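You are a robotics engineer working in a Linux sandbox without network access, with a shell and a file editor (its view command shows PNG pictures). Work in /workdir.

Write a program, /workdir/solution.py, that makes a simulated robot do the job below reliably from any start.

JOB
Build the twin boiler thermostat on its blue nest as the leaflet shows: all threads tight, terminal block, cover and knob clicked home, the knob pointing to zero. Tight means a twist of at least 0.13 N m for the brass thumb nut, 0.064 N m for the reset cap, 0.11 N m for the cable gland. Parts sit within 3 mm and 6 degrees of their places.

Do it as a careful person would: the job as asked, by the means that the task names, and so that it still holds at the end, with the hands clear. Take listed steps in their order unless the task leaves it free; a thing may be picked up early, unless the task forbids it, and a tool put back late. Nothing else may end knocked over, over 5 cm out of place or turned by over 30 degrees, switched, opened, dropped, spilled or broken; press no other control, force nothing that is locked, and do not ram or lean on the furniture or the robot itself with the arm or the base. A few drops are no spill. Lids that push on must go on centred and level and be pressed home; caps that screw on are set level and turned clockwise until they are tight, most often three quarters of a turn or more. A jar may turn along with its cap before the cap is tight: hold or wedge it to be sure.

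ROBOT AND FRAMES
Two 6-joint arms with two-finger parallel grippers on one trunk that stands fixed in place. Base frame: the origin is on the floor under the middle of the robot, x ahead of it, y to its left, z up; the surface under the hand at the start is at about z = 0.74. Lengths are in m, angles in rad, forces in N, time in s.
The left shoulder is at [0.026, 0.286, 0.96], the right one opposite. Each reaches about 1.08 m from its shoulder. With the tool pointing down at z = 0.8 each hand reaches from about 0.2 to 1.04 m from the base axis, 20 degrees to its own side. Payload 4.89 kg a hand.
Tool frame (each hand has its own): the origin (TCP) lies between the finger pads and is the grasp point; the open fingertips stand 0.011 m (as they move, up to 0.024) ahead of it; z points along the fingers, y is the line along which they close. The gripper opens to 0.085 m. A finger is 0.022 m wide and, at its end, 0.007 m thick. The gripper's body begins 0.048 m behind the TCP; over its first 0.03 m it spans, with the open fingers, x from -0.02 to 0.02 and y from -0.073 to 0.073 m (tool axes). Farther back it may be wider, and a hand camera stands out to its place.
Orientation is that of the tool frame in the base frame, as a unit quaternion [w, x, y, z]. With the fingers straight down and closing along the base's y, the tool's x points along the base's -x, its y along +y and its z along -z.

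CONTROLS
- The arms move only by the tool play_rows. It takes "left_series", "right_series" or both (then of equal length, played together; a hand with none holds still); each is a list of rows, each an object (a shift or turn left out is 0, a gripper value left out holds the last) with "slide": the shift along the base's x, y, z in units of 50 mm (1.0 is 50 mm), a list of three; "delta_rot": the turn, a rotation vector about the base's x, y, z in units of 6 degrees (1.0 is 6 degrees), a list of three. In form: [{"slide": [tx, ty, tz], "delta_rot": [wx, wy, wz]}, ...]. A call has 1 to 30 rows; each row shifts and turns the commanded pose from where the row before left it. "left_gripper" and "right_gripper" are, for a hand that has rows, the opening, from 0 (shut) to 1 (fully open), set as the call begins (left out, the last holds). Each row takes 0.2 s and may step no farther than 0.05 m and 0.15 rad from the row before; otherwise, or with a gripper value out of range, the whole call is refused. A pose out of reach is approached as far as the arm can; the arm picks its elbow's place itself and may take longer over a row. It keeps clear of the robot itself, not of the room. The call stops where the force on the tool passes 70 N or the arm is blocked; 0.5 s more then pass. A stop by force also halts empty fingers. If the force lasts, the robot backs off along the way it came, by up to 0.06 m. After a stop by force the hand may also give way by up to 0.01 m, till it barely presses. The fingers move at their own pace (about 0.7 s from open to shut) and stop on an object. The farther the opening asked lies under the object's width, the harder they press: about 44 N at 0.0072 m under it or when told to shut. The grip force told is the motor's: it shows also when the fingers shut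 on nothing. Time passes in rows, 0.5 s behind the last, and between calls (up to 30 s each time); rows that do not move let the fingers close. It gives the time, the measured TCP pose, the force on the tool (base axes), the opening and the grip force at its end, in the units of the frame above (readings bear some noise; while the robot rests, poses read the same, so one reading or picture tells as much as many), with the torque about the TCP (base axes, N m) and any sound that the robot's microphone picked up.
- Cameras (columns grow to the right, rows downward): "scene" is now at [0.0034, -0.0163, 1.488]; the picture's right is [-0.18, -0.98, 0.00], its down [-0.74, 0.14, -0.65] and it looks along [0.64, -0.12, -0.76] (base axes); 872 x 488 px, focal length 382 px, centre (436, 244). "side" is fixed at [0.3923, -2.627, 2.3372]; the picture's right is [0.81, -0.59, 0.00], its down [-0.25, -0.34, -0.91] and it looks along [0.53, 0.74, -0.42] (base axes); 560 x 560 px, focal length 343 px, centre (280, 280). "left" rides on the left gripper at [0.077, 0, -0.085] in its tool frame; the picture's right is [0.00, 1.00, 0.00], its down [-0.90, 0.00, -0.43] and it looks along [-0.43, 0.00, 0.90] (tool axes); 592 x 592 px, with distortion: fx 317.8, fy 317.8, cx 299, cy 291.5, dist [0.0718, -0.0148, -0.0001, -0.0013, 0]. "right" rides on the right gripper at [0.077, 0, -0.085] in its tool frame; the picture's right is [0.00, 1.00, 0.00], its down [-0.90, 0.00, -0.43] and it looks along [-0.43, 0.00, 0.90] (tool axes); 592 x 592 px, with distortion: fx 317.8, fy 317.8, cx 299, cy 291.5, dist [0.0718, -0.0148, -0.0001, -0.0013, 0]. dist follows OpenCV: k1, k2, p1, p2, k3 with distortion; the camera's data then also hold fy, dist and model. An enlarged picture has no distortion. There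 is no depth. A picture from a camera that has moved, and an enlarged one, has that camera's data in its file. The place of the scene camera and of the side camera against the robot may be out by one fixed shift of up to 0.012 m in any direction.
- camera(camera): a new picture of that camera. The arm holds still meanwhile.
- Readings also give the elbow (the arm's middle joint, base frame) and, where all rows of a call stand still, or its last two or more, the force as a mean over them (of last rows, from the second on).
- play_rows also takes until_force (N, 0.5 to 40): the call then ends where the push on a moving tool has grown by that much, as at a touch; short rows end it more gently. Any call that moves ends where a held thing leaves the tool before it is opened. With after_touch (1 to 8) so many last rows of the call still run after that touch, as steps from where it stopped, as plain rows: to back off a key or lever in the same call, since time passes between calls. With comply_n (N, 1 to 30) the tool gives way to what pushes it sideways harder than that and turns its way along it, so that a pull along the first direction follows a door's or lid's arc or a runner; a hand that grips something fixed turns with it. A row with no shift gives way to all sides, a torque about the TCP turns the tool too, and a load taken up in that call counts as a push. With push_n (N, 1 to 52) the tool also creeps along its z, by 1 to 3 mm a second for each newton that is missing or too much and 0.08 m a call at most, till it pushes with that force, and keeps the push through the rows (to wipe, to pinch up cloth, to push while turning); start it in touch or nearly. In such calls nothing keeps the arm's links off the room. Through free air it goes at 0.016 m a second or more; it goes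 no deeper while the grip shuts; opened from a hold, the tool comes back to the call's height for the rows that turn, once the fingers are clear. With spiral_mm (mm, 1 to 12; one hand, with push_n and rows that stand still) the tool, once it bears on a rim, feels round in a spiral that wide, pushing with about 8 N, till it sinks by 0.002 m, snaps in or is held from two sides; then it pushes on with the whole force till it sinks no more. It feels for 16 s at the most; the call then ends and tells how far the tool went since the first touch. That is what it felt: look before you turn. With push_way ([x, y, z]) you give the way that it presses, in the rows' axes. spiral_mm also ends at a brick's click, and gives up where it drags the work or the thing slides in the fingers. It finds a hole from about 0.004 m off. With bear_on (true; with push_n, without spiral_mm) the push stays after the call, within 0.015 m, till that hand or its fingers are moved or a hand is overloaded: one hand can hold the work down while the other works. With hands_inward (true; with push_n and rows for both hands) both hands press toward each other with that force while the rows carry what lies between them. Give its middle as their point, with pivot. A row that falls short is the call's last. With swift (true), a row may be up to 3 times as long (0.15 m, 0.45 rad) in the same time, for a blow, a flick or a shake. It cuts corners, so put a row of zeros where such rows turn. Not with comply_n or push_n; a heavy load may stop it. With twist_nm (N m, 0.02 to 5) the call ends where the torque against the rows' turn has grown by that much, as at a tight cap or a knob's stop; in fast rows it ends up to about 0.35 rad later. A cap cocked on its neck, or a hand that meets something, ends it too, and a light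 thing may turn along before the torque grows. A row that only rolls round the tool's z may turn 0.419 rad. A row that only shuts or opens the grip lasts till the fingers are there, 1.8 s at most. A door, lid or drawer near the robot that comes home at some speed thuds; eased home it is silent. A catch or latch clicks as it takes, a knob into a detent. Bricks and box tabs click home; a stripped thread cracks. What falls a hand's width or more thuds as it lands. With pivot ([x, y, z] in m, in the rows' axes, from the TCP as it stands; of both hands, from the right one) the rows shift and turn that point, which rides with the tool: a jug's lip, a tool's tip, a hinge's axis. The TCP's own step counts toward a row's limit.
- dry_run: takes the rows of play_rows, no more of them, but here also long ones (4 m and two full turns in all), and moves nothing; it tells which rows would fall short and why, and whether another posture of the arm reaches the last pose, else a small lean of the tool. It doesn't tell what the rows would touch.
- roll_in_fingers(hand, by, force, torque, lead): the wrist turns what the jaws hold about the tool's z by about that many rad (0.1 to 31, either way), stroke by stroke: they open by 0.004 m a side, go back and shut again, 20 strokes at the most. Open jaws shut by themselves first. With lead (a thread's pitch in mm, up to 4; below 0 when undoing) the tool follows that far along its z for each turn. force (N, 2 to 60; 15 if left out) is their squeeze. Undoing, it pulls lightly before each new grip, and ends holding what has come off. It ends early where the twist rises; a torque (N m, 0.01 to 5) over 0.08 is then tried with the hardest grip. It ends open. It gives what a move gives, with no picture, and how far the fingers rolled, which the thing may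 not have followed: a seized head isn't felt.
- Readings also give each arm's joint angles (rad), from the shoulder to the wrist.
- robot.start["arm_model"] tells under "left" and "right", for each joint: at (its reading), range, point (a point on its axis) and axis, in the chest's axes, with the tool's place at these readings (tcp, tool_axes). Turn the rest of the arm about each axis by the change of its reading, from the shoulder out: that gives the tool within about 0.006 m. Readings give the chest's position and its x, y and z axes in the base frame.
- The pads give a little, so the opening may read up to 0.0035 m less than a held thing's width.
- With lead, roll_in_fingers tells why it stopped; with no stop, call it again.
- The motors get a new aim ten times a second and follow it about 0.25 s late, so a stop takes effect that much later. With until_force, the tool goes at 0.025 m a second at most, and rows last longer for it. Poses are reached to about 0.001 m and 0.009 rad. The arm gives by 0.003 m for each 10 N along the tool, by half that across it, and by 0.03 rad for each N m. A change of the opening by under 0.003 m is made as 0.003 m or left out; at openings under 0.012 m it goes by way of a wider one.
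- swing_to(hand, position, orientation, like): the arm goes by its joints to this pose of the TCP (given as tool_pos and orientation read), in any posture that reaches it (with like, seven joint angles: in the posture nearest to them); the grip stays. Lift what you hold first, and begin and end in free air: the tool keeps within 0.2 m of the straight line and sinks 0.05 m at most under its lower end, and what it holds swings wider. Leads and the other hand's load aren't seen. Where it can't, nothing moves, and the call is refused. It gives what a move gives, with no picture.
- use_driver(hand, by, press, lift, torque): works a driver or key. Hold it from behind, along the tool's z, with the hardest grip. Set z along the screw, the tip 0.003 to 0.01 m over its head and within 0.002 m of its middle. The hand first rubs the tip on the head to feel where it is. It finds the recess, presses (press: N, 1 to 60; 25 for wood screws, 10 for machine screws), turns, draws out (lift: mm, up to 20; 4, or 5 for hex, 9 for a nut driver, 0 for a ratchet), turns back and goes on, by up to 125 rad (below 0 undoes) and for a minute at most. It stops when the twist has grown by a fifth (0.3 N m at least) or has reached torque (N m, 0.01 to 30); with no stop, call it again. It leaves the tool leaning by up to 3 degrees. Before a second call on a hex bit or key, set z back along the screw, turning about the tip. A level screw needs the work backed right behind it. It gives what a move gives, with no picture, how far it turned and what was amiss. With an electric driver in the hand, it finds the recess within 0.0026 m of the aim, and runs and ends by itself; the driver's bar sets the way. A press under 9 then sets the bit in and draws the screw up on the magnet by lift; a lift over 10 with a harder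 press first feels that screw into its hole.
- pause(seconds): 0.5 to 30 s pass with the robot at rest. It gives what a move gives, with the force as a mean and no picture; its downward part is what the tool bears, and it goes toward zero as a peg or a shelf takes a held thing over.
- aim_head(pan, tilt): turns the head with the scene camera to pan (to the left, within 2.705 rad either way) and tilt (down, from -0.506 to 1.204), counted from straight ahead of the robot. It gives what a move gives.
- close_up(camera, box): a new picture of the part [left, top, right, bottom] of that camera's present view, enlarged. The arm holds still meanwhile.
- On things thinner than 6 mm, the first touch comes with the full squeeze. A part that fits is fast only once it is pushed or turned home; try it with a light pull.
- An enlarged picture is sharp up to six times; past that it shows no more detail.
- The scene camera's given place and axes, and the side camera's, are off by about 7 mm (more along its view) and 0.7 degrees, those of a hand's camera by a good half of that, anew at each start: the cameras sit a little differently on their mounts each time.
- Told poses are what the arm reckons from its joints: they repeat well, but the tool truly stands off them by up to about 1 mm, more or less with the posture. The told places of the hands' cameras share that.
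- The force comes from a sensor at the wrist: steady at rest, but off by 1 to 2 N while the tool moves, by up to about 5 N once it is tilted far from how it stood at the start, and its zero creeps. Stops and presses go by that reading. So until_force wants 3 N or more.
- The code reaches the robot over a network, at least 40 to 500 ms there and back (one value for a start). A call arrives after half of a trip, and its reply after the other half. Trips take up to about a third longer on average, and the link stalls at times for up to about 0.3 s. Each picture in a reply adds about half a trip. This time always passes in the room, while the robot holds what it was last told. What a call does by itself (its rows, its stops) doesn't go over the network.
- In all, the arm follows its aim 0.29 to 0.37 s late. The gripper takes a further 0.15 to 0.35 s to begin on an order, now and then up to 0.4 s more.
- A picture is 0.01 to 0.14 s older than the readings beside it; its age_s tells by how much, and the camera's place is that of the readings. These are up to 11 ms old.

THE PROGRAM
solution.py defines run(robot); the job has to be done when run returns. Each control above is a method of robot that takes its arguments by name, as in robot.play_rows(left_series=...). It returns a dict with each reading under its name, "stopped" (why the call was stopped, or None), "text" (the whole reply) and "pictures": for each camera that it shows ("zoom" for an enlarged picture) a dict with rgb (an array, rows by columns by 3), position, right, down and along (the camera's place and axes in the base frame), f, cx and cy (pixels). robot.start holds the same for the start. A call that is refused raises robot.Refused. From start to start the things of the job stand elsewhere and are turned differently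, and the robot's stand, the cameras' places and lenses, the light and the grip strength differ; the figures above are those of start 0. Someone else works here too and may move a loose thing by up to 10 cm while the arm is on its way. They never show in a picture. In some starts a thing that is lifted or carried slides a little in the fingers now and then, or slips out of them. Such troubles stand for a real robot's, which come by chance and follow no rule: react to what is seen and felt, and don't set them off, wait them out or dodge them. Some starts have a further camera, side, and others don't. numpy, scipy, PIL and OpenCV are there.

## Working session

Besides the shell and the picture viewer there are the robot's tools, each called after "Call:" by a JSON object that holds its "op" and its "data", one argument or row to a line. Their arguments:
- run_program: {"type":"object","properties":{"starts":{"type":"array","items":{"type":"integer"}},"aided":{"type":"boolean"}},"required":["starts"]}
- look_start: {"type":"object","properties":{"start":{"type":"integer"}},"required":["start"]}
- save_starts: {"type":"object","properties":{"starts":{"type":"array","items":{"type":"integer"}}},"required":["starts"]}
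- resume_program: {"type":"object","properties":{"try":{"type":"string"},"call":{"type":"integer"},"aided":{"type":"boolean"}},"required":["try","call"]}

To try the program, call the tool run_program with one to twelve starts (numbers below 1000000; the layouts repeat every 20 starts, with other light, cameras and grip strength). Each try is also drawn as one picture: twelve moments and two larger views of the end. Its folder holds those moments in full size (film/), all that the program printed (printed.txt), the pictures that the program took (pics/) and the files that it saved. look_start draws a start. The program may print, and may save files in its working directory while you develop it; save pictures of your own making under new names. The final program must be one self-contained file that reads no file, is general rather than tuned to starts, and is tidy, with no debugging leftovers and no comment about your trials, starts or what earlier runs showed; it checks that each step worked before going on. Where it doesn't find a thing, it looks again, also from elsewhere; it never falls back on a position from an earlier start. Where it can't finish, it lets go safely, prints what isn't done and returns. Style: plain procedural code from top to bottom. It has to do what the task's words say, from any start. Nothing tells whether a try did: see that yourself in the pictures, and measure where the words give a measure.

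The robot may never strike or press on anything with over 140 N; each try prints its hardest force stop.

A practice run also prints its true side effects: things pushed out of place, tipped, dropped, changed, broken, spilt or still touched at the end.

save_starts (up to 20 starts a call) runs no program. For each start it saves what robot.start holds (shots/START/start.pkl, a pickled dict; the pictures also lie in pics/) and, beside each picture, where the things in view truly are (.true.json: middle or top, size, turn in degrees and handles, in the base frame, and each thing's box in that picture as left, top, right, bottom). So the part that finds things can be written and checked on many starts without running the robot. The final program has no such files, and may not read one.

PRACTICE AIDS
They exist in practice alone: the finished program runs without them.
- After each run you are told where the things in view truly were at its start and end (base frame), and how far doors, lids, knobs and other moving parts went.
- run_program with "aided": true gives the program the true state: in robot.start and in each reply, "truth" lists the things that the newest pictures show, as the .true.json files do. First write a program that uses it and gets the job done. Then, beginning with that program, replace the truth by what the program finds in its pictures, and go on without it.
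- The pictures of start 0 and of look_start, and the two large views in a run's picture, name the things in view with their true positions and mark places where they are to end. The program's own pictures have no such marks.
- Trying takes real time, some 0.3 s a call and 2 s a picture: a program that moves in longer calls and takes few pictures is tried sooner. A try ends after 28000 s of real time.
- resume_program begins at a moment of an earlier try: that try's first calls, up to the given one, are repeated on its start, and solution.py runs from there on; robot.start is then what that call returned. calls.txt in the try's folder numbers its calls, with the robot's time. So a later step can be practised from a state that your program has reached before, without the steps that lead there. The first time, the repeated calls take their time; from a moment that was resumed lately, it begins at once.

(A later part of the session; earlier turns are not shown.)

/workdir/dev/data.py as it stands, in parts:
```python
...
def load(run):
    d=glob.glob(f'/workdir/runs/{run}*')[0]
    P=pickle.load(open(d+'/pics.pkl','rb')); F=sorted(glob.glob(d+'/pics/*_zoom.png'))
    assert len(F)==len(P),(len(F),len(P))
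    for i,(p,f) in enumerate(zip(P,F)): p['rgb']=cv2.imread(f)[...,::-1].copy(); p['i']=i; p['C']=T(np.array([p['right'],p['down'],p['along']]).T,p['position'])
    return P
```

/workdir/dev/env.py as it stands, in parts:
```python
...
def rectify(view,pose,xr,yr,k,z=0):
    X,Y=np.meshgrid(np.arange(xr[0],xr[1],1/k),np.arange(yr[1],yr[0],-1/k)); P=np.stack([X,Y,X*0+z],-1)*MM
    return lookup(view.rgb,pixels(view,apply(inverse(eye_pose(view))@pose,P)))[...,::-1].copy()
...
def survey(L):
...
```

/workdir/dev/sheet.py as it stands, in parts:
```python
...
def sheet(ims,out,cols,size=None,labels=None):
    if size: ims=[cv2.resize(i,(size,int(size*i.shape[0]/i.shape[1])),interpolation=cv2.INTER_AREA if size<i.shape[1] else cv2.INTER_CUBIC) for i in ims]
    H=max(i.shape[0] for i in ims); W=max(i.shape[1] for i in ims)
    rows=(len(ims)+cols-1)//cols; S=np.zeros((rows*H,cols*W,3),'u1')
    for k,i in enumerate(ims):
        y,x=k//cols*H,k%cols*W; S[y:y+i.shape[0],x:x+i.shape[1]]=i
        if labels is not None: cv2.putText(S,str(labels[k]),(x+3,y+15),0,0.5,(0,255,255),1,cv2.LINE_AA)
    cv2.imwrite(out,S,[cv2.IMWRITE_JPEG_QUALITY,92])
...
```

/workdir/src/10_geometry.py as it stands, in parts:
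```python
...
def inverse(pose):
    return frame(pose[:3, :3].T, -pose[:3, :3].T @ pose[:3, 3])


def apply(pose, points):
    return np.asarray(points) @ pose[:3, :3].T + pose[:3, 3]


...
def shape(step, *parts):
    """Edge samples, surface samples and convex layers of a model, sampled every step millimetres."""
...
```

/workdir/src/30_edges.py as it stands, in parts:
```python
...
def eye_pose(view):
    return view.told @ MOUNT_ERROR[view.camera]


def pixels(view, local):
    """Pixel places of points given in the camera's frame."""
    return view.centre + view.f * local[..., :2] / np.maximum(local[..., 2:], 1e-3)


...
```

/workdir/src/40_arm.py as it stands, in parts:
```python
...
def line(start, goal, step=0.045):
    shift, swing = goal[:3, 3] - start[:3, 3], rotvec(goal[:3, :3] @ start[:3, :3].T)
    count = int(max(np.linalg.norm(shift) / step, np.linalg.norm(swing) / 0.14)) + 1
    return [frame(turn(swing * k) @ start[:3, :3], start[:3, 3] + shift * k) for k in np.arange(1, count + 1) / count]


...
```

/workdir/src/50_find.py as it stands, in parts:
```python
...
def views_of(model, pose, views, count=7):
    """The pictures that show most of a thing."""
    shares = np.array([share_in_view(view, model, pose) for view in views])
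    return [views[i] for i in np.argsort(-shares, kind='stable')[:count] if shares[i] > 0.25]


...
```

```bash
cd /workdir && cat src/60_plan.py solution.py dev/env.py dev/plan_test.py dev/detect.py dev/cal.py
```

```text
# ---------------------------------------------------------------- choosing grasps and places to put things down

FIELD_LOW, FIELD_STEP, FIELD_SIZE = np.array([-76.0, 0.0, -170.0]), np.array([1.0, 0.5, 1.0]), np.array([194, 184, 208])
ROOMY = 10.0


def padded_boxes(gap, closed):
    """The gripper's boxes, with a safety margin around all but the fingers."""
    boxes = gripper_boxes(gap, closed)
    boxes[2:] += [-2, 2, -2, 2, -2, 2]
    return boxes


@lru_cache(maxsize=4)
def gripper_field(gap, closed):
    """Distances, in tenths of a millimetre, from all that the gripper sweeps as it comes in along its z and closes."""
    grid = [low + step * np.arange(size) for low, step, size in zip(FIELD_LOW, FIELD_STEP, FIELD_SIZE)]
    field = np.full(FIELD_SIZE, 10 * ROOMY, np.int8)
    for x0, x1, y0, y1, _, z1 in padded_boxes(gap, closed):
        x, y, z = (np.clip(10 * np.maximum(low - values, values - high), -50, 10 * ROOMY).astype(np.int8)
                   for values, low, high in zip(grid, (x0, y0, -1000), (x1, y1, z1)))
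        np.minimum(field, np.maximum(np.maximum(x[:, None, None], y[:, None]), z), out=field)
    return field


def room_for_gripper(tools, gap, closed, points):
    """For each tool pose, how far (mm) the gripper stays from these points on its way in."""
    field, room = gripper_field(gap, closed), np.full(len(tools), ROOMY)
    if not len(points):
        return room
    scale, points = (1 / (MM * FIELD_STEP)), np.column_stack([points, np.ones(len(points))]).T.astype(np.float32)
    for first in range(0, len(tools), 100):
        local = (np.linalg.inv(tools[first:first + 100])[:, :3] * scale[:, None]).astype(np.float32) @ points
        np.abs(local[:, 1], out=local[:, 1])
        x, y, z = (np.clip(local[:, i] + np.float32(0.5 - FIELD_LOW[i] / FIELD_STEP[i]), 0, FIELD_SIZE[i] - 1).astype(np.int32)
                   for i in range(3))
        room[first:first + 100] = field.take((x * FIELD_SIZE[1] + y) * FIELD_SIZE[2] + z).min(axis=1) / 10
    return room


def room_over_table(tools, gap, closed):
    """For each tool pose, how far (mm) the gripper stays above the bench."""
    boxes, up = padded_boxes(gap, closed), tools[:, 2, None, :3]
    lowest = np.minimum(up[..., 0] * boxes[:, 0], up[..., 0] * boxes[:, 1]) - np.abs(up[..., 1]) * boxes[:, 3] + up[..., 2] * boxes[:, 5]
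    return (tools[:, 2, 3] - cell.table) / MM + lowest.min(axis=1)


def points_near(things, place, reach):
    """Surface points of these things within reach of a place, thinned out with the distance."""
    points = np.concatenate([np.zeros((0, 3))] + [apply(pose, model.cloud) for model, pose in things])
    distance = np.linalg.norm(points - place, axis=1)
    points, size = points[distance < reach], np.where(distance < 0.06, 1.5 * MM, 5 * MM)[distance < reach]
    points, size = points[np.argsort(-points[:, 2])], size[np.argsort(-points[:, 2])]
    cells = (points / size[:, None] + 2000).astype(np.int64) @ [1, 2 ** 14, 2 ** 28]
    return points[np.unique(cells, return_index=True)[1]]


def pinch_grasps(kind, spot):
    """Tool poses that take a part by one of its pinches, in the part's frame: (pose, cost, whether from straight above)."""
    found = []
    for tilt, roll, aim in product(np.radians(np.arange(-180, 180, 15)), (0,) if kind.round else (0, np.pi), spot.aims):
        rot = turn([0, tilt, 0]) @ DOWN @ turn([0, 0, roll])
        middle = np.array([aim, 0, spot.patch[:, 2].mean()])
        local = (spot.patch - middle) @ rot
        square = abs(np.sin(2 * tilt)) < 0.01
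        for side in (0,) if square else (0, -6, 6):
            under = local[np.abs(local[:, 0] - side) < 10.1]
            for depth in (3.5, 4.5, 5.5, 6.5, 8, 10, 13, 17, 22, 28) if square else (4.5, 6.5, 9, 13, 18, 26):
                tip = under[:, 2].min() + depth
                pressed = under[under[:, 2] < tip - 0.4]
                if tip < under[:, 2].max() + 8:
                    pose = spot.place @ frame(rot, (middle + rot @ [side, 0, tip - fingertip(spot.width)]) * MM)
                    lever = np.linalg.norm(apply(spot.place, (middle + rot @ pressed.mean(axis=0)) * MM)[:2]) / MM
                    hold = 8 / min(depth, 20) + 5 / np.clip(np.linalg.norm(np.ptp(pressed, axis=0)), 1, 20)
                    found.append((pose, hold + lever / 25 + abs(side) / 15, pose[2, 2] < -0.999))
    return found


def grasps_of(kind):
    """All grasps of a kind of part in which the gripper touches it with the pads alone."""
    if kind.grasps is None:
        rows = []
        for spot in kind.pinches:
            grasps = pinch_grasps(kind, spot)
            room = room_for_gripper(np.array([g[0] for g in grasps]), spot.width + 6, spot.width + 3, kind.model.cloud)
            rows += [(*grasp, spot.width) for grasp, free in zip(grasps, room) if free >= 0.9]
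        kind.grasps = SimpleNamespace(**dict(zip(('poses', 'costs', 'from_above', 'widths'), map(np.array, zip(*rows)))))
    return kind.grasps


def levelled(kind, pose):
    """The same pose, with a round part rolled so that its y lies level, or along the nest's if it stands upright."""
    if not kind.round:
        return pose
    axis = pose[:3, 2]
    y = unit(np.cross(UP, axis)) if abs(axis[2]) < 0.99 else unit(np.cross(axis, cell.nest[:3, 0]))
    return frame(np.column_stack([np.cross(y, axis), y, axis]), pose[:3, 3])


def stop_at(pose, base=None, seat=False):
    """A place for a part; base lists the things that it is to go into or onto there."""
    return SimpleNamespace(pose=pose, base=base, seat=seat, tools=None, costs=None)


def rate_stop(kind, stop, things, maps):
    """Note at a stop, for each hand, grasp and turn of the part, the tool's pose and what it costs to be there."""
    grasps = grasps_of(kind)
    stop.tools = (levelled(kind, stop.pose) @ kind.turns)[None] @ grasps.poses[:, None]
    stop.costs = np.full((2, *stop.tools.shape[:2]), np.inf)
    points = points_near(things, apply(stop.pose, kind.model.middle), 0.19 + kind.model.radius)
    for width in np.unique(grasps.widths):
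        wanted = (grasps.widths == width) & (grasps.from_above | (not stop.seat))
        i, j = np.nonzero(wanted[:, None] & (stop.tools[..., 2, 2] < -0.45))
        room = room_over_table(stop.tools[i, j], width + 6, width + 3)
        i, j, room = i[room > 1], j[room > 1], room[room > 1]
        tools, costs = stop.tools[i, j], []
        for hand in SIDE:
            joints, able, balls = posture(hand, tools)
            able &= posture(hand, tools + frame(np.zeros((3, 3)), 0.1 * UP) - frame(np.zeros((3, 3))))[1]
            able &= np.all(balls[..., 2] > maps[1][grid_index(balls)] + ARM_RADIUS + 0.01, axis=1)
            strain = 0.06 * joints[:, 5] ** 2 + 0.3 / np.maximum(joints[:, 2], 0.1) + 2 * np.maximum(joints[:, 2] - 2.3, 0)
            costs.append(np.where(able, strain + 3 * (1 + tools[:, 2, 2]), np.inf))
        tried = np.isfinite(costs).any(axis=0)
        room[tried] = np.minimum(room[tried], room_for_gripper(tools[tried], width + 6, width + 3, points))
        stop.costs[:, i, j] = np.array(costs) + np.where(room >= 1, 1.5 / np.clip(room, 1, 7), np.inf)


def part_passes(model, pose, way, things, margin):
    """Whether a part can go from this pose along way, for 0.12 m, without coming nearer to these things than margin."""
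    points = points_near(things, apply(pose, model.middle) + 0.06 * way, model.radius + 0.07)
    moved = np.concatenate([points - way * k for k in np.arange(0.003, 0.12, 0.006)])
    return not len(points) or clearance(model, apply(inverse(pose), moved), margin + MM).min() > margin


def way_out(kind, stop, tool_pose, width, others, leaving):
    """A direction in which the gripper can take the part away from a stop (or, turned about, bring it there), or None."""
    back, points = -tool_pose[:3, 2], points_near(others, tool_pose[:3, 3], 0.25)
    flat = unit(back * [1, 1, 0])
    around = [thing for thing in others if not any(thing[1] is pose for _, pose in stop.base or [])]
    for way in [UP] + ([back, unit(flat + 0.3 * UP)] if leaving and back[2] < 0.98 else []):
        swept = np.array([shifted(tool_pose, way * k) for k in np.arange(0.004, 0.12, 0.006)])
        if room_for_gripper(swept, width + 6, width + 3, points).min() > 0.5 \
                and part_passes(kind.model, stop.pose, way, around, -1.2 * MM if leaving else 1.5 * MM):
            return way
    return None


def free_spots(things, count=7):
    """Places on the bench that lie far from everything, in the order of their room."""
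    x, y = np.meshgrid(np.arange(-0.46, 0.461, 0.01), np.arange(-0.13, 0.221, 0.01))
    places = apply(cell.nest, np.column_stack([x.ravel(), y.ravel(), 0 * x.ravel()]))
    heights = skylines(things, 0)[0]
    room = cv2.distanceTransform(np.uint8(heights < cell.table + MM), cv2.DIST_L2, 5)[grid_index(places)] * GRID
    room, spots = np.minimum(room, y.ravel() - BENCH_FRONT) - 0.05 * np.abs(x.ravel()), []
    for _ in range(count):
        spots.append(places[room.argmax()])
        room[np.linalg.norm(places - spots[-1], axis=1) < 0.13] = -1
    return spots


def resting_stops(kind, things, away_from=None):
    """The kind's empty holders, and poses on free spots of the bench."""
    stops = [stop_at(cell.fixtures[name][1] @ place, [cell.fixtures[name]]) for name, place in kind.holders]
    stops = [stop for stop in stops if overlap(kind.model, stop.pose, [t for t in things if t[1] is not stop.base[0][1]]) < 0.5 * MM]
    for spot, up in product(free_spots(things), kind.stands):
        for yaw in [0] if kind.round and up[2] == 1 else np.arange(0, 2 * np.pi, np.pi / 4):
            rot = cell.nest[:3, :3] @ turn(UP * yaw) @ aligning(unit(up), UP)
            pose = frame(rot, spot - (rot @ kind.model.middle) * [1, 1, 0] - (kind.model.corners @ rot[2]).min() * UP)
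            points = points_near(things, spot, kind.model.radius + 0.03)
            if not len(points) or clearance(kind.model, apply(inverse(pose), points), 0.012).min() > 0.01:
                stops.append(stop_at(pose))
    return [stop for stop in stops if away_from is None or np.linalg.norm((stop.pose[:3, 3] - away_from)[:2]) > 0.13]


def cheapest_chain(kind, stops, goals):
    """The cheapest chain of moves from the first stop to one of the goals: [(from, to, hand, grasp)], and its cost."""
    best = np.array([stop.costs.min(axis=2) for stop in stops], np.float32).reshape(len(stops), -1)
    costs = np.tile(grasps_of(kind).costs, 2).astype(np.float32) + 4
    totals, chains, open_ones = np.where(np.arange(len(stops)) == 0, 0, np.inf), {0: []}, np.ones(len(stops), bool)
    while np.isfinite(totals[open_ones]).any():
        here = np.where(open_ones, totals, np.inf).argmin()
        if any(stops[here] is goal for goal in goals):
            return chains[here], totals[here]
        open_ones[here] = False
        moves = best + (best[here] + costs)
        for there in np.flatnonzero(totals[here] + moves.min(axis=1) < totals):
            totals[there] = totals[here] + moves[there].min()
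            chains[there] = chains[here] + [(stops[here], stops[there], *divmod(moves[there].argmin(), len(costs) // 2))]
    return None, np.inf


def checked_move(kind, chain, things):
    """The first move of a chain if every move's ways in and out are free; what is not free is struck off."""
    moves, grasps = [], grasps_of(kind)
    for source, target, hand, grasp in chain:
        ends = []
        for stop in (source, target):
            pose = stop.tools[grasp, stop.costs[hand, grasp].argmin()]
            way = way_out(kind, stop, pose, grasps.widths[grasp], things, stop is chain[0][0])
            if way is None:
                alike = (stop.tools[..., :3, 2] @ pose[:3, 2] > 0.995) & (stop.tools[..., :3, 0] @ pose[:3, 0] > 0.96)
                stop.costs[:, alike] = np.inf
                return None
            ends.append((pose, way))
        moves.append(SimpleNamespace(hand=list(SIDE)[hand], width=grasps.widths[grasp], take=ends[0][0], way=ends[0][1],
                                     leave=ends[1][0], target=target, moves=len(chain)))
    return moves[0]


def plan_move(part, goals, things):
    """The next move that takes a part toward one of the goals, by way of other stops where need be; or None."""
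    kind, maps = part.kind, skylines(things, 0.005)
    stops = [stop_at(part.pose, part.base), *goals]
    for stop in stops:
        rate_stop(kind, stop, things, maps)
    if not np.isfinite(stops[0].costs).any():
        return None
    for direct in (True, False):
        if not direct:
            for stop in resting_stops(kind, things):
                rate_stop(kind, stop, things, maps)
                stops.append(stop)
        for _ in range(60):
            chain, cost = cheapest_chain(kind, stops, goals)
            if chain is None or direct and cost > 13:
                break
            move = checked_move(kind, chain, things)
            if move:
                move.cost = cost
                return move
    return None
exec(open('/workdir/dev/env.py').read())
def run(robot):
    t0=time.time(); cell.robot=robot; cell.reading=dict(robot.start); start=os.getcwd().split('start')[-1]
    views=[]; truth={}
    real=robot.close_up
    def keep(v,tag):
        v.tag=tag; v.gap=finger_gap(v.camera) if v.camera in SIDE else 0; views.append(v)
    global order
    base=order
    def order(name,**a):
        r=base(name,**a); tr=r.get('truth') or []
        for t in (tr['things'] if isinstance(tr,dict) else tr):
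            if 'centre' in t: truth[t['name'],tuple(t['centre'])]=t
            else: truth[t['name'],0]=t
        if r.get('stopped'): print('STOP',r['stopped'])
        return r
    v=make_view(robot.start['pictures']['scene'],'scene'); keep(v,'start')
    sc,N=find_nest(v); cell.nest=N; yaw=np.arctan2(N[1,0],N[0,0])
    cell.fixtures={k:(m,N@p) for k,(m,p) in FIXTURES.items()}
    cell.walls=[(shape(12,box(-640,640,485,500,0,700,'white')),N),(shape(12,box(-230,290,200,300,0,130,'white'),box(-230,290,250,400,0,300,'white')),N)]
    cell.working='right'
    u=pixels(v,apply(inverse(v.told)@N,np.array([.03,.2,.1])))
    keep(make_view(order('close_up',camera='scene',box=[float(x) for x in (u[0]-180,max(0,u[1]-110),u[0]+180,max(0,u[1]-110)+202)])['pictures']['zoom'],'scene'),'leaflet')
    S=[(x,20,0) for x in (-400,-150,100,350)]+[(x,-40,90) for x in (330,0,-350)]+[(x,20,180) for x in (-400,-150,100,350)]
    def goal(h,x,y,a,d=.385,sl=32,z=0): return good_viewpoint(h,apply(N,np.array([x,y,z])*MM),d,yaw+np.radians(a),np.radians(sl))
    def able(h,G): return G is not None
    plan={h:[] for h in SIDE}
    for s in S:
        hs=[h for h in (('left','right') if s[0]<0 else ('right','left')) if able(h,goal(h,*s))]
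        if hs: plan[hs[0]].append(s)
        else: print('unreachable',s)
    for h in SIDE:
        for a in (0,90,180):
            for s in [s for s in plan[h] if s[2]==a]:
                if not travel(h,goal(h,*s),85): print('no travel',h,s); continue
                for c in (158,434): keep(hand_picture(h,c,206,158),'survey')
            for x,y in ((0,0),(-236,78)):
                G=goal(h,x,y,a,.27,35,40)
                if able(h,G) and travel(h,G):
                    keep(picture_of(h,apply(N,np.array([[x+dx,y+dy,z] for dx in(-110,110) for dy in(-40,40) for z in(0,80)])*MM),.01),'near'); break
        for g in (30,):
            set_gap(h,g); keep(picture_of(h,apply(tool(h),np.array([[0,-g/2-12,20],[0,g/2+12,20],[11,0,-18],[-11,0,24]])*MM),.004),'fingers')
    for v in views: v.png=cv2.imencode('.jpg',v.rgb[...,::-1],[cv2.IMWRITE_JPEG_QUALITY,98,cv2.IMWRITE_JPEG_SAMPLING_FACTOR,cv2.IMWRITE_JPEG_SAMPLING_FACTOR_444])[1]; v.rgb=None; v.cache={}; v.blockers=[]
    pickle.dump(dict(views=views,nest=N,truth=list(truth.values())),open(f'/workdir/keep/survey/{int(start)%20}.pkl','wb'))
    print(len(views),len(truth),'real',time.time()-t0,'sim',order('pause',seconds=.5)['t'])
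"""dev: exec the source files into one namespace"""
import glob,sys,pickle,time,os,json
sys.path.insert(0,'/workdir/dev')
for _f in sorted(glob.glob('/workdir/src/*.py')): exec(compile(open(_f).read(),_f,'exec'))
np.set_printoptions(precision=3,suppress=True,linewidth=170)
from sheet import sheet
def overlay(view,items,crop=None,size=None,others=(),k=2,col=(255,0,255),rad=12):
    im=cv2.resize(view.rgb[...,::-1],None,fx=k,fy=k,interpolation=cv2.INTER_CUBIC); U=[np.zeros((0,2))]
    for model,pose in items:
        local=inverse(eye_pose(view))@pose
        ch=facing_edges(model,inverse(local)[:3,3]); ch=ch[unblocked(view,model,pose,model.points[ch],[o for o in items if o[1] is not pose]+list(others))]
        U.append((pixels(view,apply(local,model.points[ch]))+.5)*k-.5)
    U=np.concatenate(U)
    lo=np.zeros(2,int); hi=np.array(im.shape[1::-1])
    if crop and len(U):
        c=(U.min(0)+U.max(0))/2; r=min((U.max(0)-U.min(0)).max()/2*float(crop)*1.1+8,hi.min()/2); lo=np.clip(c-r,0,hi-2*r).astype(int); hi=lo+int(2*r)
    im=im[lo[1]:hi[1],lo[0]:hi[0]]; s=(size or 592)/im.shape[1]; im=cv2.resize(im,None,fx=s,fy=s,interpolation=cv2.INTER_AREA if s<1 else cv2.INTER_CUBIC)
    for u in (U-lo+.5)*s-.5: cv2.circle(im,tuple((u*16).round().astype(int).tolist()),rad,col,-1,cv2.LINE_AA,4)
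    return im
def rectify(view,pose,xr,yr,k,z=0):
    X,Y=np.meshgrid(np.arange(xr[0],xr[1],1/k),np.arange(yr[1],yr[0],-1/k)); P=np.stack([X,Y,X*0+z],-1)*MM
    return lookup(view.rgb,pixels(view,apply(inverse(eye_pose(view))@pose,P)))[...,::-1].copy()
def load_survey(s):
    d=pickle.load(open(f'/workdir/keep/survey/{s}.pkl','rb'))
    for i,v in enumerate(d['views']):
        v.rgb=cv2.imdecode(v.png,1)[...,::-1].copy(); v.i=i; v.whole=None
        if v.camera in SIDE: v.blockers=[(gripper_shape(round(v.gap),6),v.tool)]
    return d
def survey(L):
    d=load_survey(L); cal=pickle.load(open(f'/workdir/keep/survey/cal{L}.pkl','rb'))
    for h in cal: MOUNT_ERROR[h]=cal[h][0]
    N=cal['right'][1].copy(); N[:3,3]=(N[:3,3]+cal['left'][1][:3,3])/2; set_nest(N); cell.table=N[2,3]
    d['vs']=[v for v in d['views'] if v.tag in('survey','near')]
    for v in d['views']:
        if v.camera in SIDE: v.told=shifted(v.told,N[:3,3]-cal[v.camera][1][:3,3]); v.blockers=[(m,shifted(p,N[:3,3]-cal[v.camera][1][:3,3])) for m,p in v.blockers]
    d['truth']=json.load(open(f'/workdir/shots/{L}/pics/000_scene.true.json'))['things']
    return d
LAYOUTS=(0,1,2,3,4,5,6,7,8,9,12,16)
exec(open('/workdir/dev/env.py').read())
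def world(L):
    cal=pickle.load(open(f'/workdir/keep/survey/cal{L}.pkl','rb')); N=cal['right'][1].copy(); N[:3,3]=(N[:3,3]+cal['left'][1][:3,3])/2; set_nest(N); cell.table=N[2,3]
    lf,found=pickle.load(open(f'/workdir/keep/survey/found{L}.pkl','rb'))
    cell.walls=[(LEAFLET,lf),(BACK_PANEL,N)]; cell.parts=[SimpleNamespace(kind=KINDS[n],pose=p,base=None,seated=False) for n,p in found]
def tl(T): return f"{np.degrees(np.arccos(-T[2,2])):.0f}{'^' if T[2,0]>.1 else 'v' if T[2,0]<-.1 else ''}"
def go(part,goals,name):
    out=[]
    for k in range(5):
        t=time.time(); m=plan_move(part,goals(),obstacles(part))
        if m is None: out.append('NOPLAN'); return out
        g=inverse(part.pose)@m.take; tip=apply(g,[0,0,fingertip(m.width)*MM])*1000
        out.append(f"{m.hand[0]} w{m.width:.0f} z{tip[2]:.1f} {tl(m.take)}>{tl(m.leave)}"+('' if m.way[2]>.99 else f' way{m.way[2]:.1f}')+f" c{m.cost:.0f}"+(f" {time.time()-t:.0f}s" if time.time()-t>3 else ''))
        part.pose,part.base=m.target.pose,m.target.base
        if m.target.seat or name=='stage' and m.moves==1: return out
    return out+['LOOP']
if __name__=='__main__':
  for L in map(int,sys.argv[1:]):
    world(L); t0=time.time(); log=[]
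    for part in [p for p in cell.parts if p.kind.name=='sensor']:
        log.append('stage: '+' | '.join(go(part,lambda:[s for s in resting_stops(part.kind,obstacles(part)) if s.base],'stage')))
    for name,seat in STEPS:
        part=[p for p in cell.parts if p.kind.name==name and not p.seated][0]
        base=[cell.fixtures['nest']]+[(p.kind.model,p.pose) for p in cell.parts if p.seated]; S=cell.nest@ON_NEST@seat
        log.append(name+': '+' | '.join(go(part,lambda:[stop_at(S,base,True)],name))); part.pose=S; part.seated=True
    print(L,round(time.time()-t0),'s\n   '+'\n   '.join(log if os.environ.get('V') else [l for l in log if '|' in l or 'NOPLAN' in l or 'way' in l or 'stage' in l]),flush=True)
exec(open('/workdir/dev/env.py').read())
DEBUG=bool(os.environ.get('D'))
NAMES={'block':'terminal'}
for L in map(int,sys.argv[1:]):
    t0=time.time(); d=survey(L); vs=d['vs']
    for h in SIDE: balance(h,[v for v in vs if v.camera==h])
    lf=find_leaflet(vs+d['views'][:1]); s=0; q=inverse(cell.nest)@lf; lf2,s2=lf,s; q2=inverse(cell.nest)@lf2
    print(L,'leaflet',q[:2,3]*1000,np.degrees(rotvec(q[:3,:3])[2]).round(1),round(s,2),round(time.time()-t0))
    known=list(cell.fixtures.values())+[(LEAFLET,lf2)]; found=[]; msg=[]
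    for name,kind in list(KINDS.items())*2:
        t1=time.time(); n=COUNTS.get(name,1)
        T=[t for t in d['truth'] if NAMES.get(t['name'].split()[-1],t['name'].split()[-1])==name and 'centre' in t]
        for _ in range(n-sum(a==name for a,_ in found)):
            p=search(kind,vs,np.array([-.62,-.21]),np.array([.62,.4]),known)
            if p is None: msg.append(f'MISSING {name}'); break
            p,e,c=p.pose,p.edges,p.colours; err=min([np.linalg.norm(apply(p,kind.model.middle)-t['centre'])*1000 for t in T],default=-1) if len(T)==n else 0
            known.append((kind.model,p)); found.append((name,p)); msg.append(f'{name} {e:.2f}/{c:.2f}'+(f' ERR{err:.0f}' if err>4 else ''))
        if time.time()-t1>4: msg.append(f'({time.time()-t1:.0f}s)')
    print(L,round(time.time()-t0),'s:','; '.join(msg),flush=True)
    pickle.dump((lf2,found),open(f'/workdir/keep/survey/found{L}.pkl','wb'))
    ims=[overlay(v,[(LEAFLET,lf)],None,190,rad=12) for v in sorted(vs,key=lambda v:-share_in_view(v,LEAFLET,lf))[:2]]
    for name,p in found:
        m=KINDS[name].model; V=views_of(m,p,vs); V=sorted(V,key=lambda v:-len(sampled_skin(v,m,p,known)[0])/len(m.skin)-share_in_view(v,m,p))[:1]
        ims+=[overlay(v,[(m,p)],1.15,190,rad=8) for v in V]
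    sheet(ims,f'/workdir/view/found{L}.jpg',11)
exec(open('/workdir/dev/env.py').read())
for L in map(int,sys.argv[1:]):
    d=load_survey(L); out={}
    for h in SIDE:
        MOUNT_ERROR[h]=np.eye(4); set_nest(d['nest'])
        N,s=calibrate(h,[v for v in d['views'] if v.camera==h and v.tag in('survey','near')]); out[h]=(MOUNT_ERROR[h].copy(),N)
        print(L,h,N[:3,3]*1000,np.degrees(rotvec(N[:3,:3])),round(s,2),MOUNT_ERROR[h][:3,3]*1000)
    pickle.dump(out,open(f'/workdir/keep/survey/cal{L}.pkl','wb'))
```

```bash
cd /workdir && ls view keep keep/survey runs runs/*/ | head -120; cat dev/sheet.py; python3 -c "
import json
t=json.load(open('shots/0/pics/000_scene.true.json'))
print(json.dumps(t)[:5000])"
```

```text
keep:
004_start0
005_start0
S.pkl
cal004.pkl
cal_model.pkl
fit1.pkl
fit2.pkl
nest.pkl
nests.pkl
survey
true

keep/survey:
0.pkl
1.pkl
12.pkl
16.pkl
2.pkl
3.pkl
4.pkl
5.pkl
6.pkl
7.pkl
8.pkl
9.pkl
cal0.pkl
cal1.pkl
cal12.pkl
cal16.pkl
cal2.pkl
cal3.pkl
cal4.pkl
cal5.pkl
cal6.pkl
cal7.pkl
cal8.pkl
cal9.pkl
found0.pkl
found1.pkl
found12.pkl
found16.pkl
found2.pkl
found3.pkl
found4.pkl
found5.pkl
found6.pkl
found7.pkl
found8.pkl
found9.pkl

runs:
002_start0
003_start0
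004_start0
005_start0
006_start12
006_start16
007_start20
007_start21
007_start22
007_start23
007_start24
007_start25
007_start26
007_start27
007_start28
007_start29

runs/002_start0/:
calls.txt
film.png
pics
printed.txt
solution.py

runs/003_start0/:
calls.txt
film
film.png
pics
pics.pkl
printed.txt
solution.py

runs/004_start0/:
calls.txt
film
film.png
pics
pics.pkl
printed.txt
solution.py

runs/005_start0/:
calls.txt
film
film.png
pics
pics.pkl
printed.txt
solution.py

runs/006_start12/:
calls.txt
film
film.png
pics
printed.txt
solution.py

runs/006_start16/:
calls.txt
film
film.png
pics
printed.txt
solution.py

runs/007_start20/:
import sys,cv2,numpy as np,glob
def sheet(ims,out,cols,size=None,labels=None):
    if size: ims=[cv2.resize(i,(size,int(size*i.shape[0]/i.shape[1])),interpolation=cv2.INTER_AREA if size<i.shape[1] else cv2.INTER_CUBIC) for i in ims]
    H=max(i.shape[0] for i in ims); W=max(i.shape[1] for i in ims)
    rows=(len(ims)+cols-1)//cols; S=np.zeros((rows*H,cols*W,3),'u1')
    for k,i in enumerate(ims):
        y,x=k//cols*H,k%cols*W; S[y:y+i.shape[0],x:x+i.shape[1]]=i
        if labels is not None: cv2.putText(S,str(labels[k]),(x+3,y+15),0,0.5,(0,255,255),1,cv2.LINE_AA)
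    cv2.imwrite(out,S,[cv2.IMWRITE_JPEG_QUALITY,92])
if __name__=='__main__':
    run,cols,size=sys.argv[1],int(sys.argv[2]),int(sys.argv[3])
    ids=[]
    for a in sys.argv[4:]:
        if '-' in a: x,y=a.split('-'); ids+=range(int(x),int(y)+1)
        else: ids.append(int(a))
    d=glob.glob(f'/workdir/runs/{run}*')[0]
    F=sorted(glob.glob(f'{d}/pics/*_zoom.png')); sheet([cv2.imread(F[i]) for i in ids],'/workdir/view/s.jpg',cols,size,ids)
{"time_s": 0.0, "things": [{"name": "thermostat chassis", "centre": [0.559, 0.173, 0.78], "size": [0.176, 0.058, 0.066], "yaw": -7.0, "tilt": 10, "foot_top_z": [0.741, 0.82], "box": [293, 247, 330, 314]}, {"name": "bulb sensor", "centre": [0.8, -0.14, 0.751], "size": [0.036, 0.036, 0.076], "yaw": -67.0, "tilt": 77, "foot_top_z": [0.721, 0.781], "box": [422, 191, 440, 208]}, {"name": "ceramic switch deck", "centre": [0.513, 0.284, 0.755], "size": [0.044, 0.048, 0.031], "yaw": 158.0, "tilt": 0, "foot_top_z": [0.74, 0.771], "box": [249, 294, 279, 316]}, {"name": "push pin", "centre": [0.642, 0.251, 0.75], "size": [0.012, 0.012, 0.021], "yaw": -19.0, "tilt": 0, "foot_top_z": [0.74, 0.761]}, {"name": "copper contact blade", "centre": [0.706, 0.134, 0.744], "size": [0.044, 0.017, 0.009], "yaw": -132.0, "tilt": 0, "foot_top_z": [0.74, 0.749], "box": [323, 228, 340, 241]}, {"name": "return spring", "centre": [0.593, -0.355, 0.747], "size": [0.01, 0.01, 0.014], "yaw": 161.0, "tilt": 0, "foot_top_z": [0.74, 0.754]}, {"name": "bulb sensor", "centre": [0.809, 0.146, 0.751], "size": [0.036, 0.036, 0.076], "yaw": 60.0, "tilt": 77, "foot_top_z": [0.721, 0.781], "box": [320, 192, 338, 218]}, {"name": "ceramic switch deck", "centre": [0.82, -0.03, 0.755], "size": [0.044, 0.048, 0.031], "yaw": -9.0, "tilt": 0, "foot_top_z": [0.74, 0.771], "box": [380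, 188, 398, 205]}, {"name": "push pin", "centre": [0.809, 0.221, 0.75], "size": [0.012, 0.012, 0.021], "yaw": 91.0, "tilt": 0, "foot_top_z": [0.74, 0.761]}, {"name": "copper contact blade", "centre": [0.749, 0.347, 0.744], "size": [0.044, 0.017, 0.009], "yaw": -154.0, "tilt": 0, "foot_top_z": [0.74, 0.749], "box": [243, 225, 256, 240]}, {"name": "return spring", "centre": [0.578, -0.326, 0.747], "size": [0.01, 0.01, 0.014], "yaw": -27.0, "tilt": 0, "foot_top_z": [0.74, 0.754]}, {"name": "spindle bridge", "centre": [0.495, -0.019, 0.765], "size": [0.14, 0.031, 0.037], "yaw": 89.0, "tilt": 5, "foot_top_z": [0.74, 0.789], "box": [367, 281, 429, 300]}, {"name": "dial bezel", "centre": [0.693, -0.434, 0.744], "size": [0.044, 0.044, 0.008], "yaw": -135.0, "tilt": 0, "foot_top_z": [0.74, 0.748], "box": [530, 206, 546, 219]}, {"name": "terminal block", "centre": [0.786, -0.403, 0.748], "size": [0.016, 0.04, 0.016], "yaw": 20.0, "tilt": 0, "foot_top_z": [0.74, 0.756], "box": [510, 185, 525, 196]}, {"name": "brass thumb nut", "centre": [0.498, 0.045, 0.746], "size": [0.02, 0.02, 0.011], "yaw": -123.0, "tilt": 1, "foot_top_z": [0.74, 0.751]}, {"name": "brass thumb nut", "centre": [0.545, -0.027, 0.745], "size": [0.02, 0.02, 0.011], "yaw": 171.0, "tilt": 0, "foot_top_z": [0.74, 0.751], "box": [395, 270, 404, 278]}]}
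```

View /workdir/view/found0.jpg

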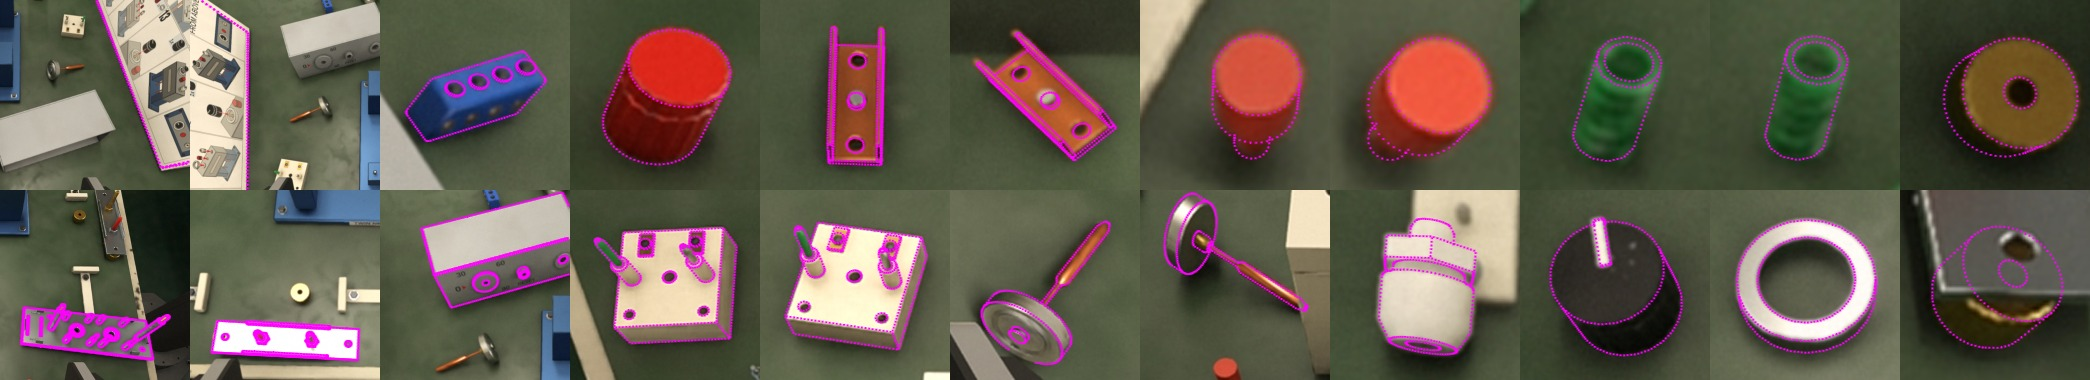

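View /workdir/start0/pics/000_scene.png

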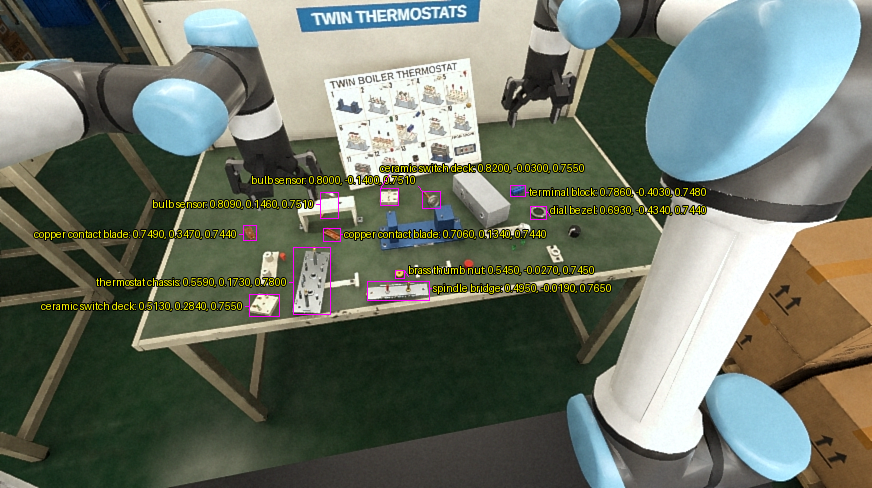

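```bash
cd /workdir && export OMP_NUM_THREADS=1 OPENBLAS_NUM_THREADS=1 && cat dev/data.py && cat > /tmp/a.py <<'E'
exec(open('/workdir/dev/env.py').read())
ims=[]
for L in (0,3,5,8):
    d=survey(L); lf,found=pickle.load(open(f'/workdir/keep/survey/found{L}.pkl','rb'))
    p=[q for n,q in found if n=='chassis'][0]
    m=shape(2,box(55,88,-29,29,0,8,'steel'))
    for v in views_of(m,p,d['vs'],4):
        u=pixels(v,apply(inverse(eye_pose(v))@p,[.07,0,.004])); r=int(v.f/np.linalg.norm(eye_pose(v)[:3,3]-p[:3,3])*.045)
        im=cv2.getRectSubPix(v.rgb[...,::-1].copy(),(2*r,2*r),tuple(map(float,u))); ims.append(cv2.resize(im,(400,400),interpolation=cv2.INTER_CUBIC))
sheet(ims,'/workdir/view/s.jpg',4)
E
python3 /tmp/a.py; cat runs/007_start20/calls.txt | head -20
```

```text
import pickle,glob,cv2,numpy as np,sys
sys.path.insert(0,'/workdir/dev')
from lib0 import *
from sheet import sheet
def load(run):
    d=glob.glob(f'/workdir/runs/{run}*')[0]
    P=pickle.load(open(d+'/pics.pkl','rb')); F=sorted(glob.glob(d+'/pics/*_zoom.png'))
    assert len(F)==len(P),(len(F),len(P))
    for i,(p,f) in enumerate(zip(P,F)): p['rgb']=cv2.imread(f)[...,::-1].copy(); p['i']=i; p['C']=T(np.array([p['right'],p['down'],p['along']]).T,p['position'])
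    return P
1 2.7 s close_up
2 6.6 s play_rows
3 10.1 s play_rows
4 10.2 s close_up
5 10.4 s close_up
6 12.7 s play_rows
7 12.8 s close_up
8 12.9 s close_up
9 14.9 s play_rows
10 15.0 s close_up
11 22.1 s play_rows
12 23.5 s play_rows
13 23.6 s close_up
14 23.7 s close_up
15 26.2 s play_rows
16 26.3 s close_up
17 29.7 s play_rows
18 29.8 s close_up
19 29.9 s close_up
20 32.1 s play_rows
```

View /workdir/view/s.jpg

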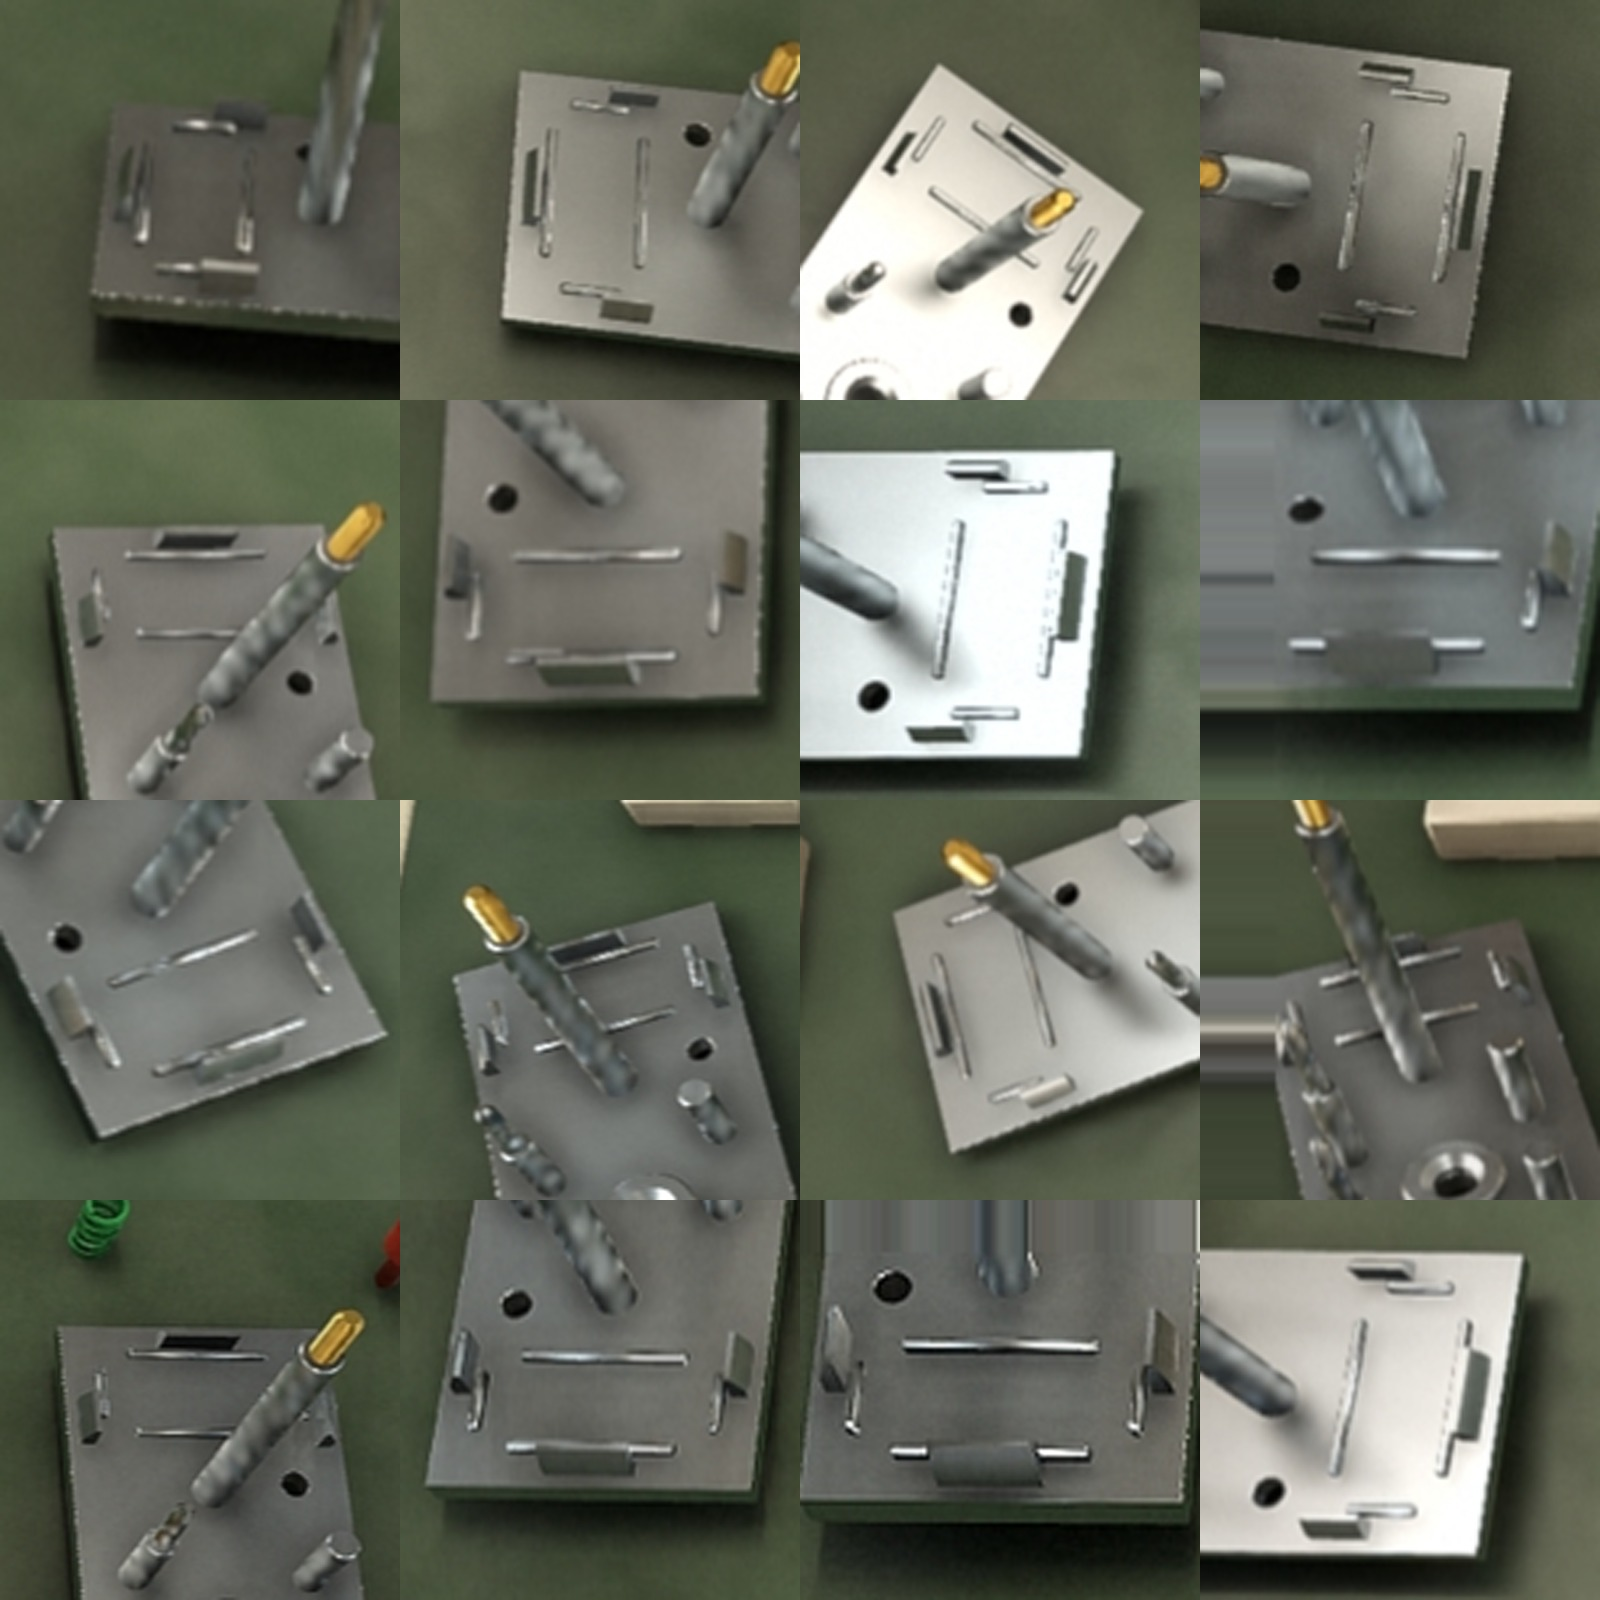

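```bash
cd /workdir && export OMP_NUM_THREADS=1 OPENBLAS_NUM_THREADS=1 && cat > /tmp/a.py <<'E'
exec(open('/workdir/dev/env.py').read())
ims=[]
for L,ids in ((3,(0,1,3)),(8,(0,1,2))):
    d=survey(L); lf,found=pickle.load(open(f'/workdir/keep/survey/found{L}.pkl','rb'))
    p=[q for n,q in found if n=='chassis'][0]
    m=shape(2,box(-88,88,-29,29,0,8,'steel'))
    V=views_of(m,p,d['vs'],4)
    for i in ids:
        v=V[i]; k=5; im=rectify(v,p,(-95,95),(-35,35),k,4); e=apply(inverse(p),eye_pose(v)[:3,3])*1000
        for x in range(-90,91,10): cv2.line(im,((x+95)*k,0),((x+95)*k,10),(0,255,255)); cv2.putText(im,str(x),((x+95)*k-8,22),0,.35,(0,255,255))
        for y in range(-30,31,5): cv2.line(im,(940,(35-y)*k),(950,(35-y)*k),(0,255,255))
        cv2.putText(im,str(e.round()),(5,340),0,.5,(0,255,255)); ims.append(im)
sheet(ims,'/workdir/view/s.jpg',2)
E
python3 /tmp/a.py
```

```text
(no output)
```

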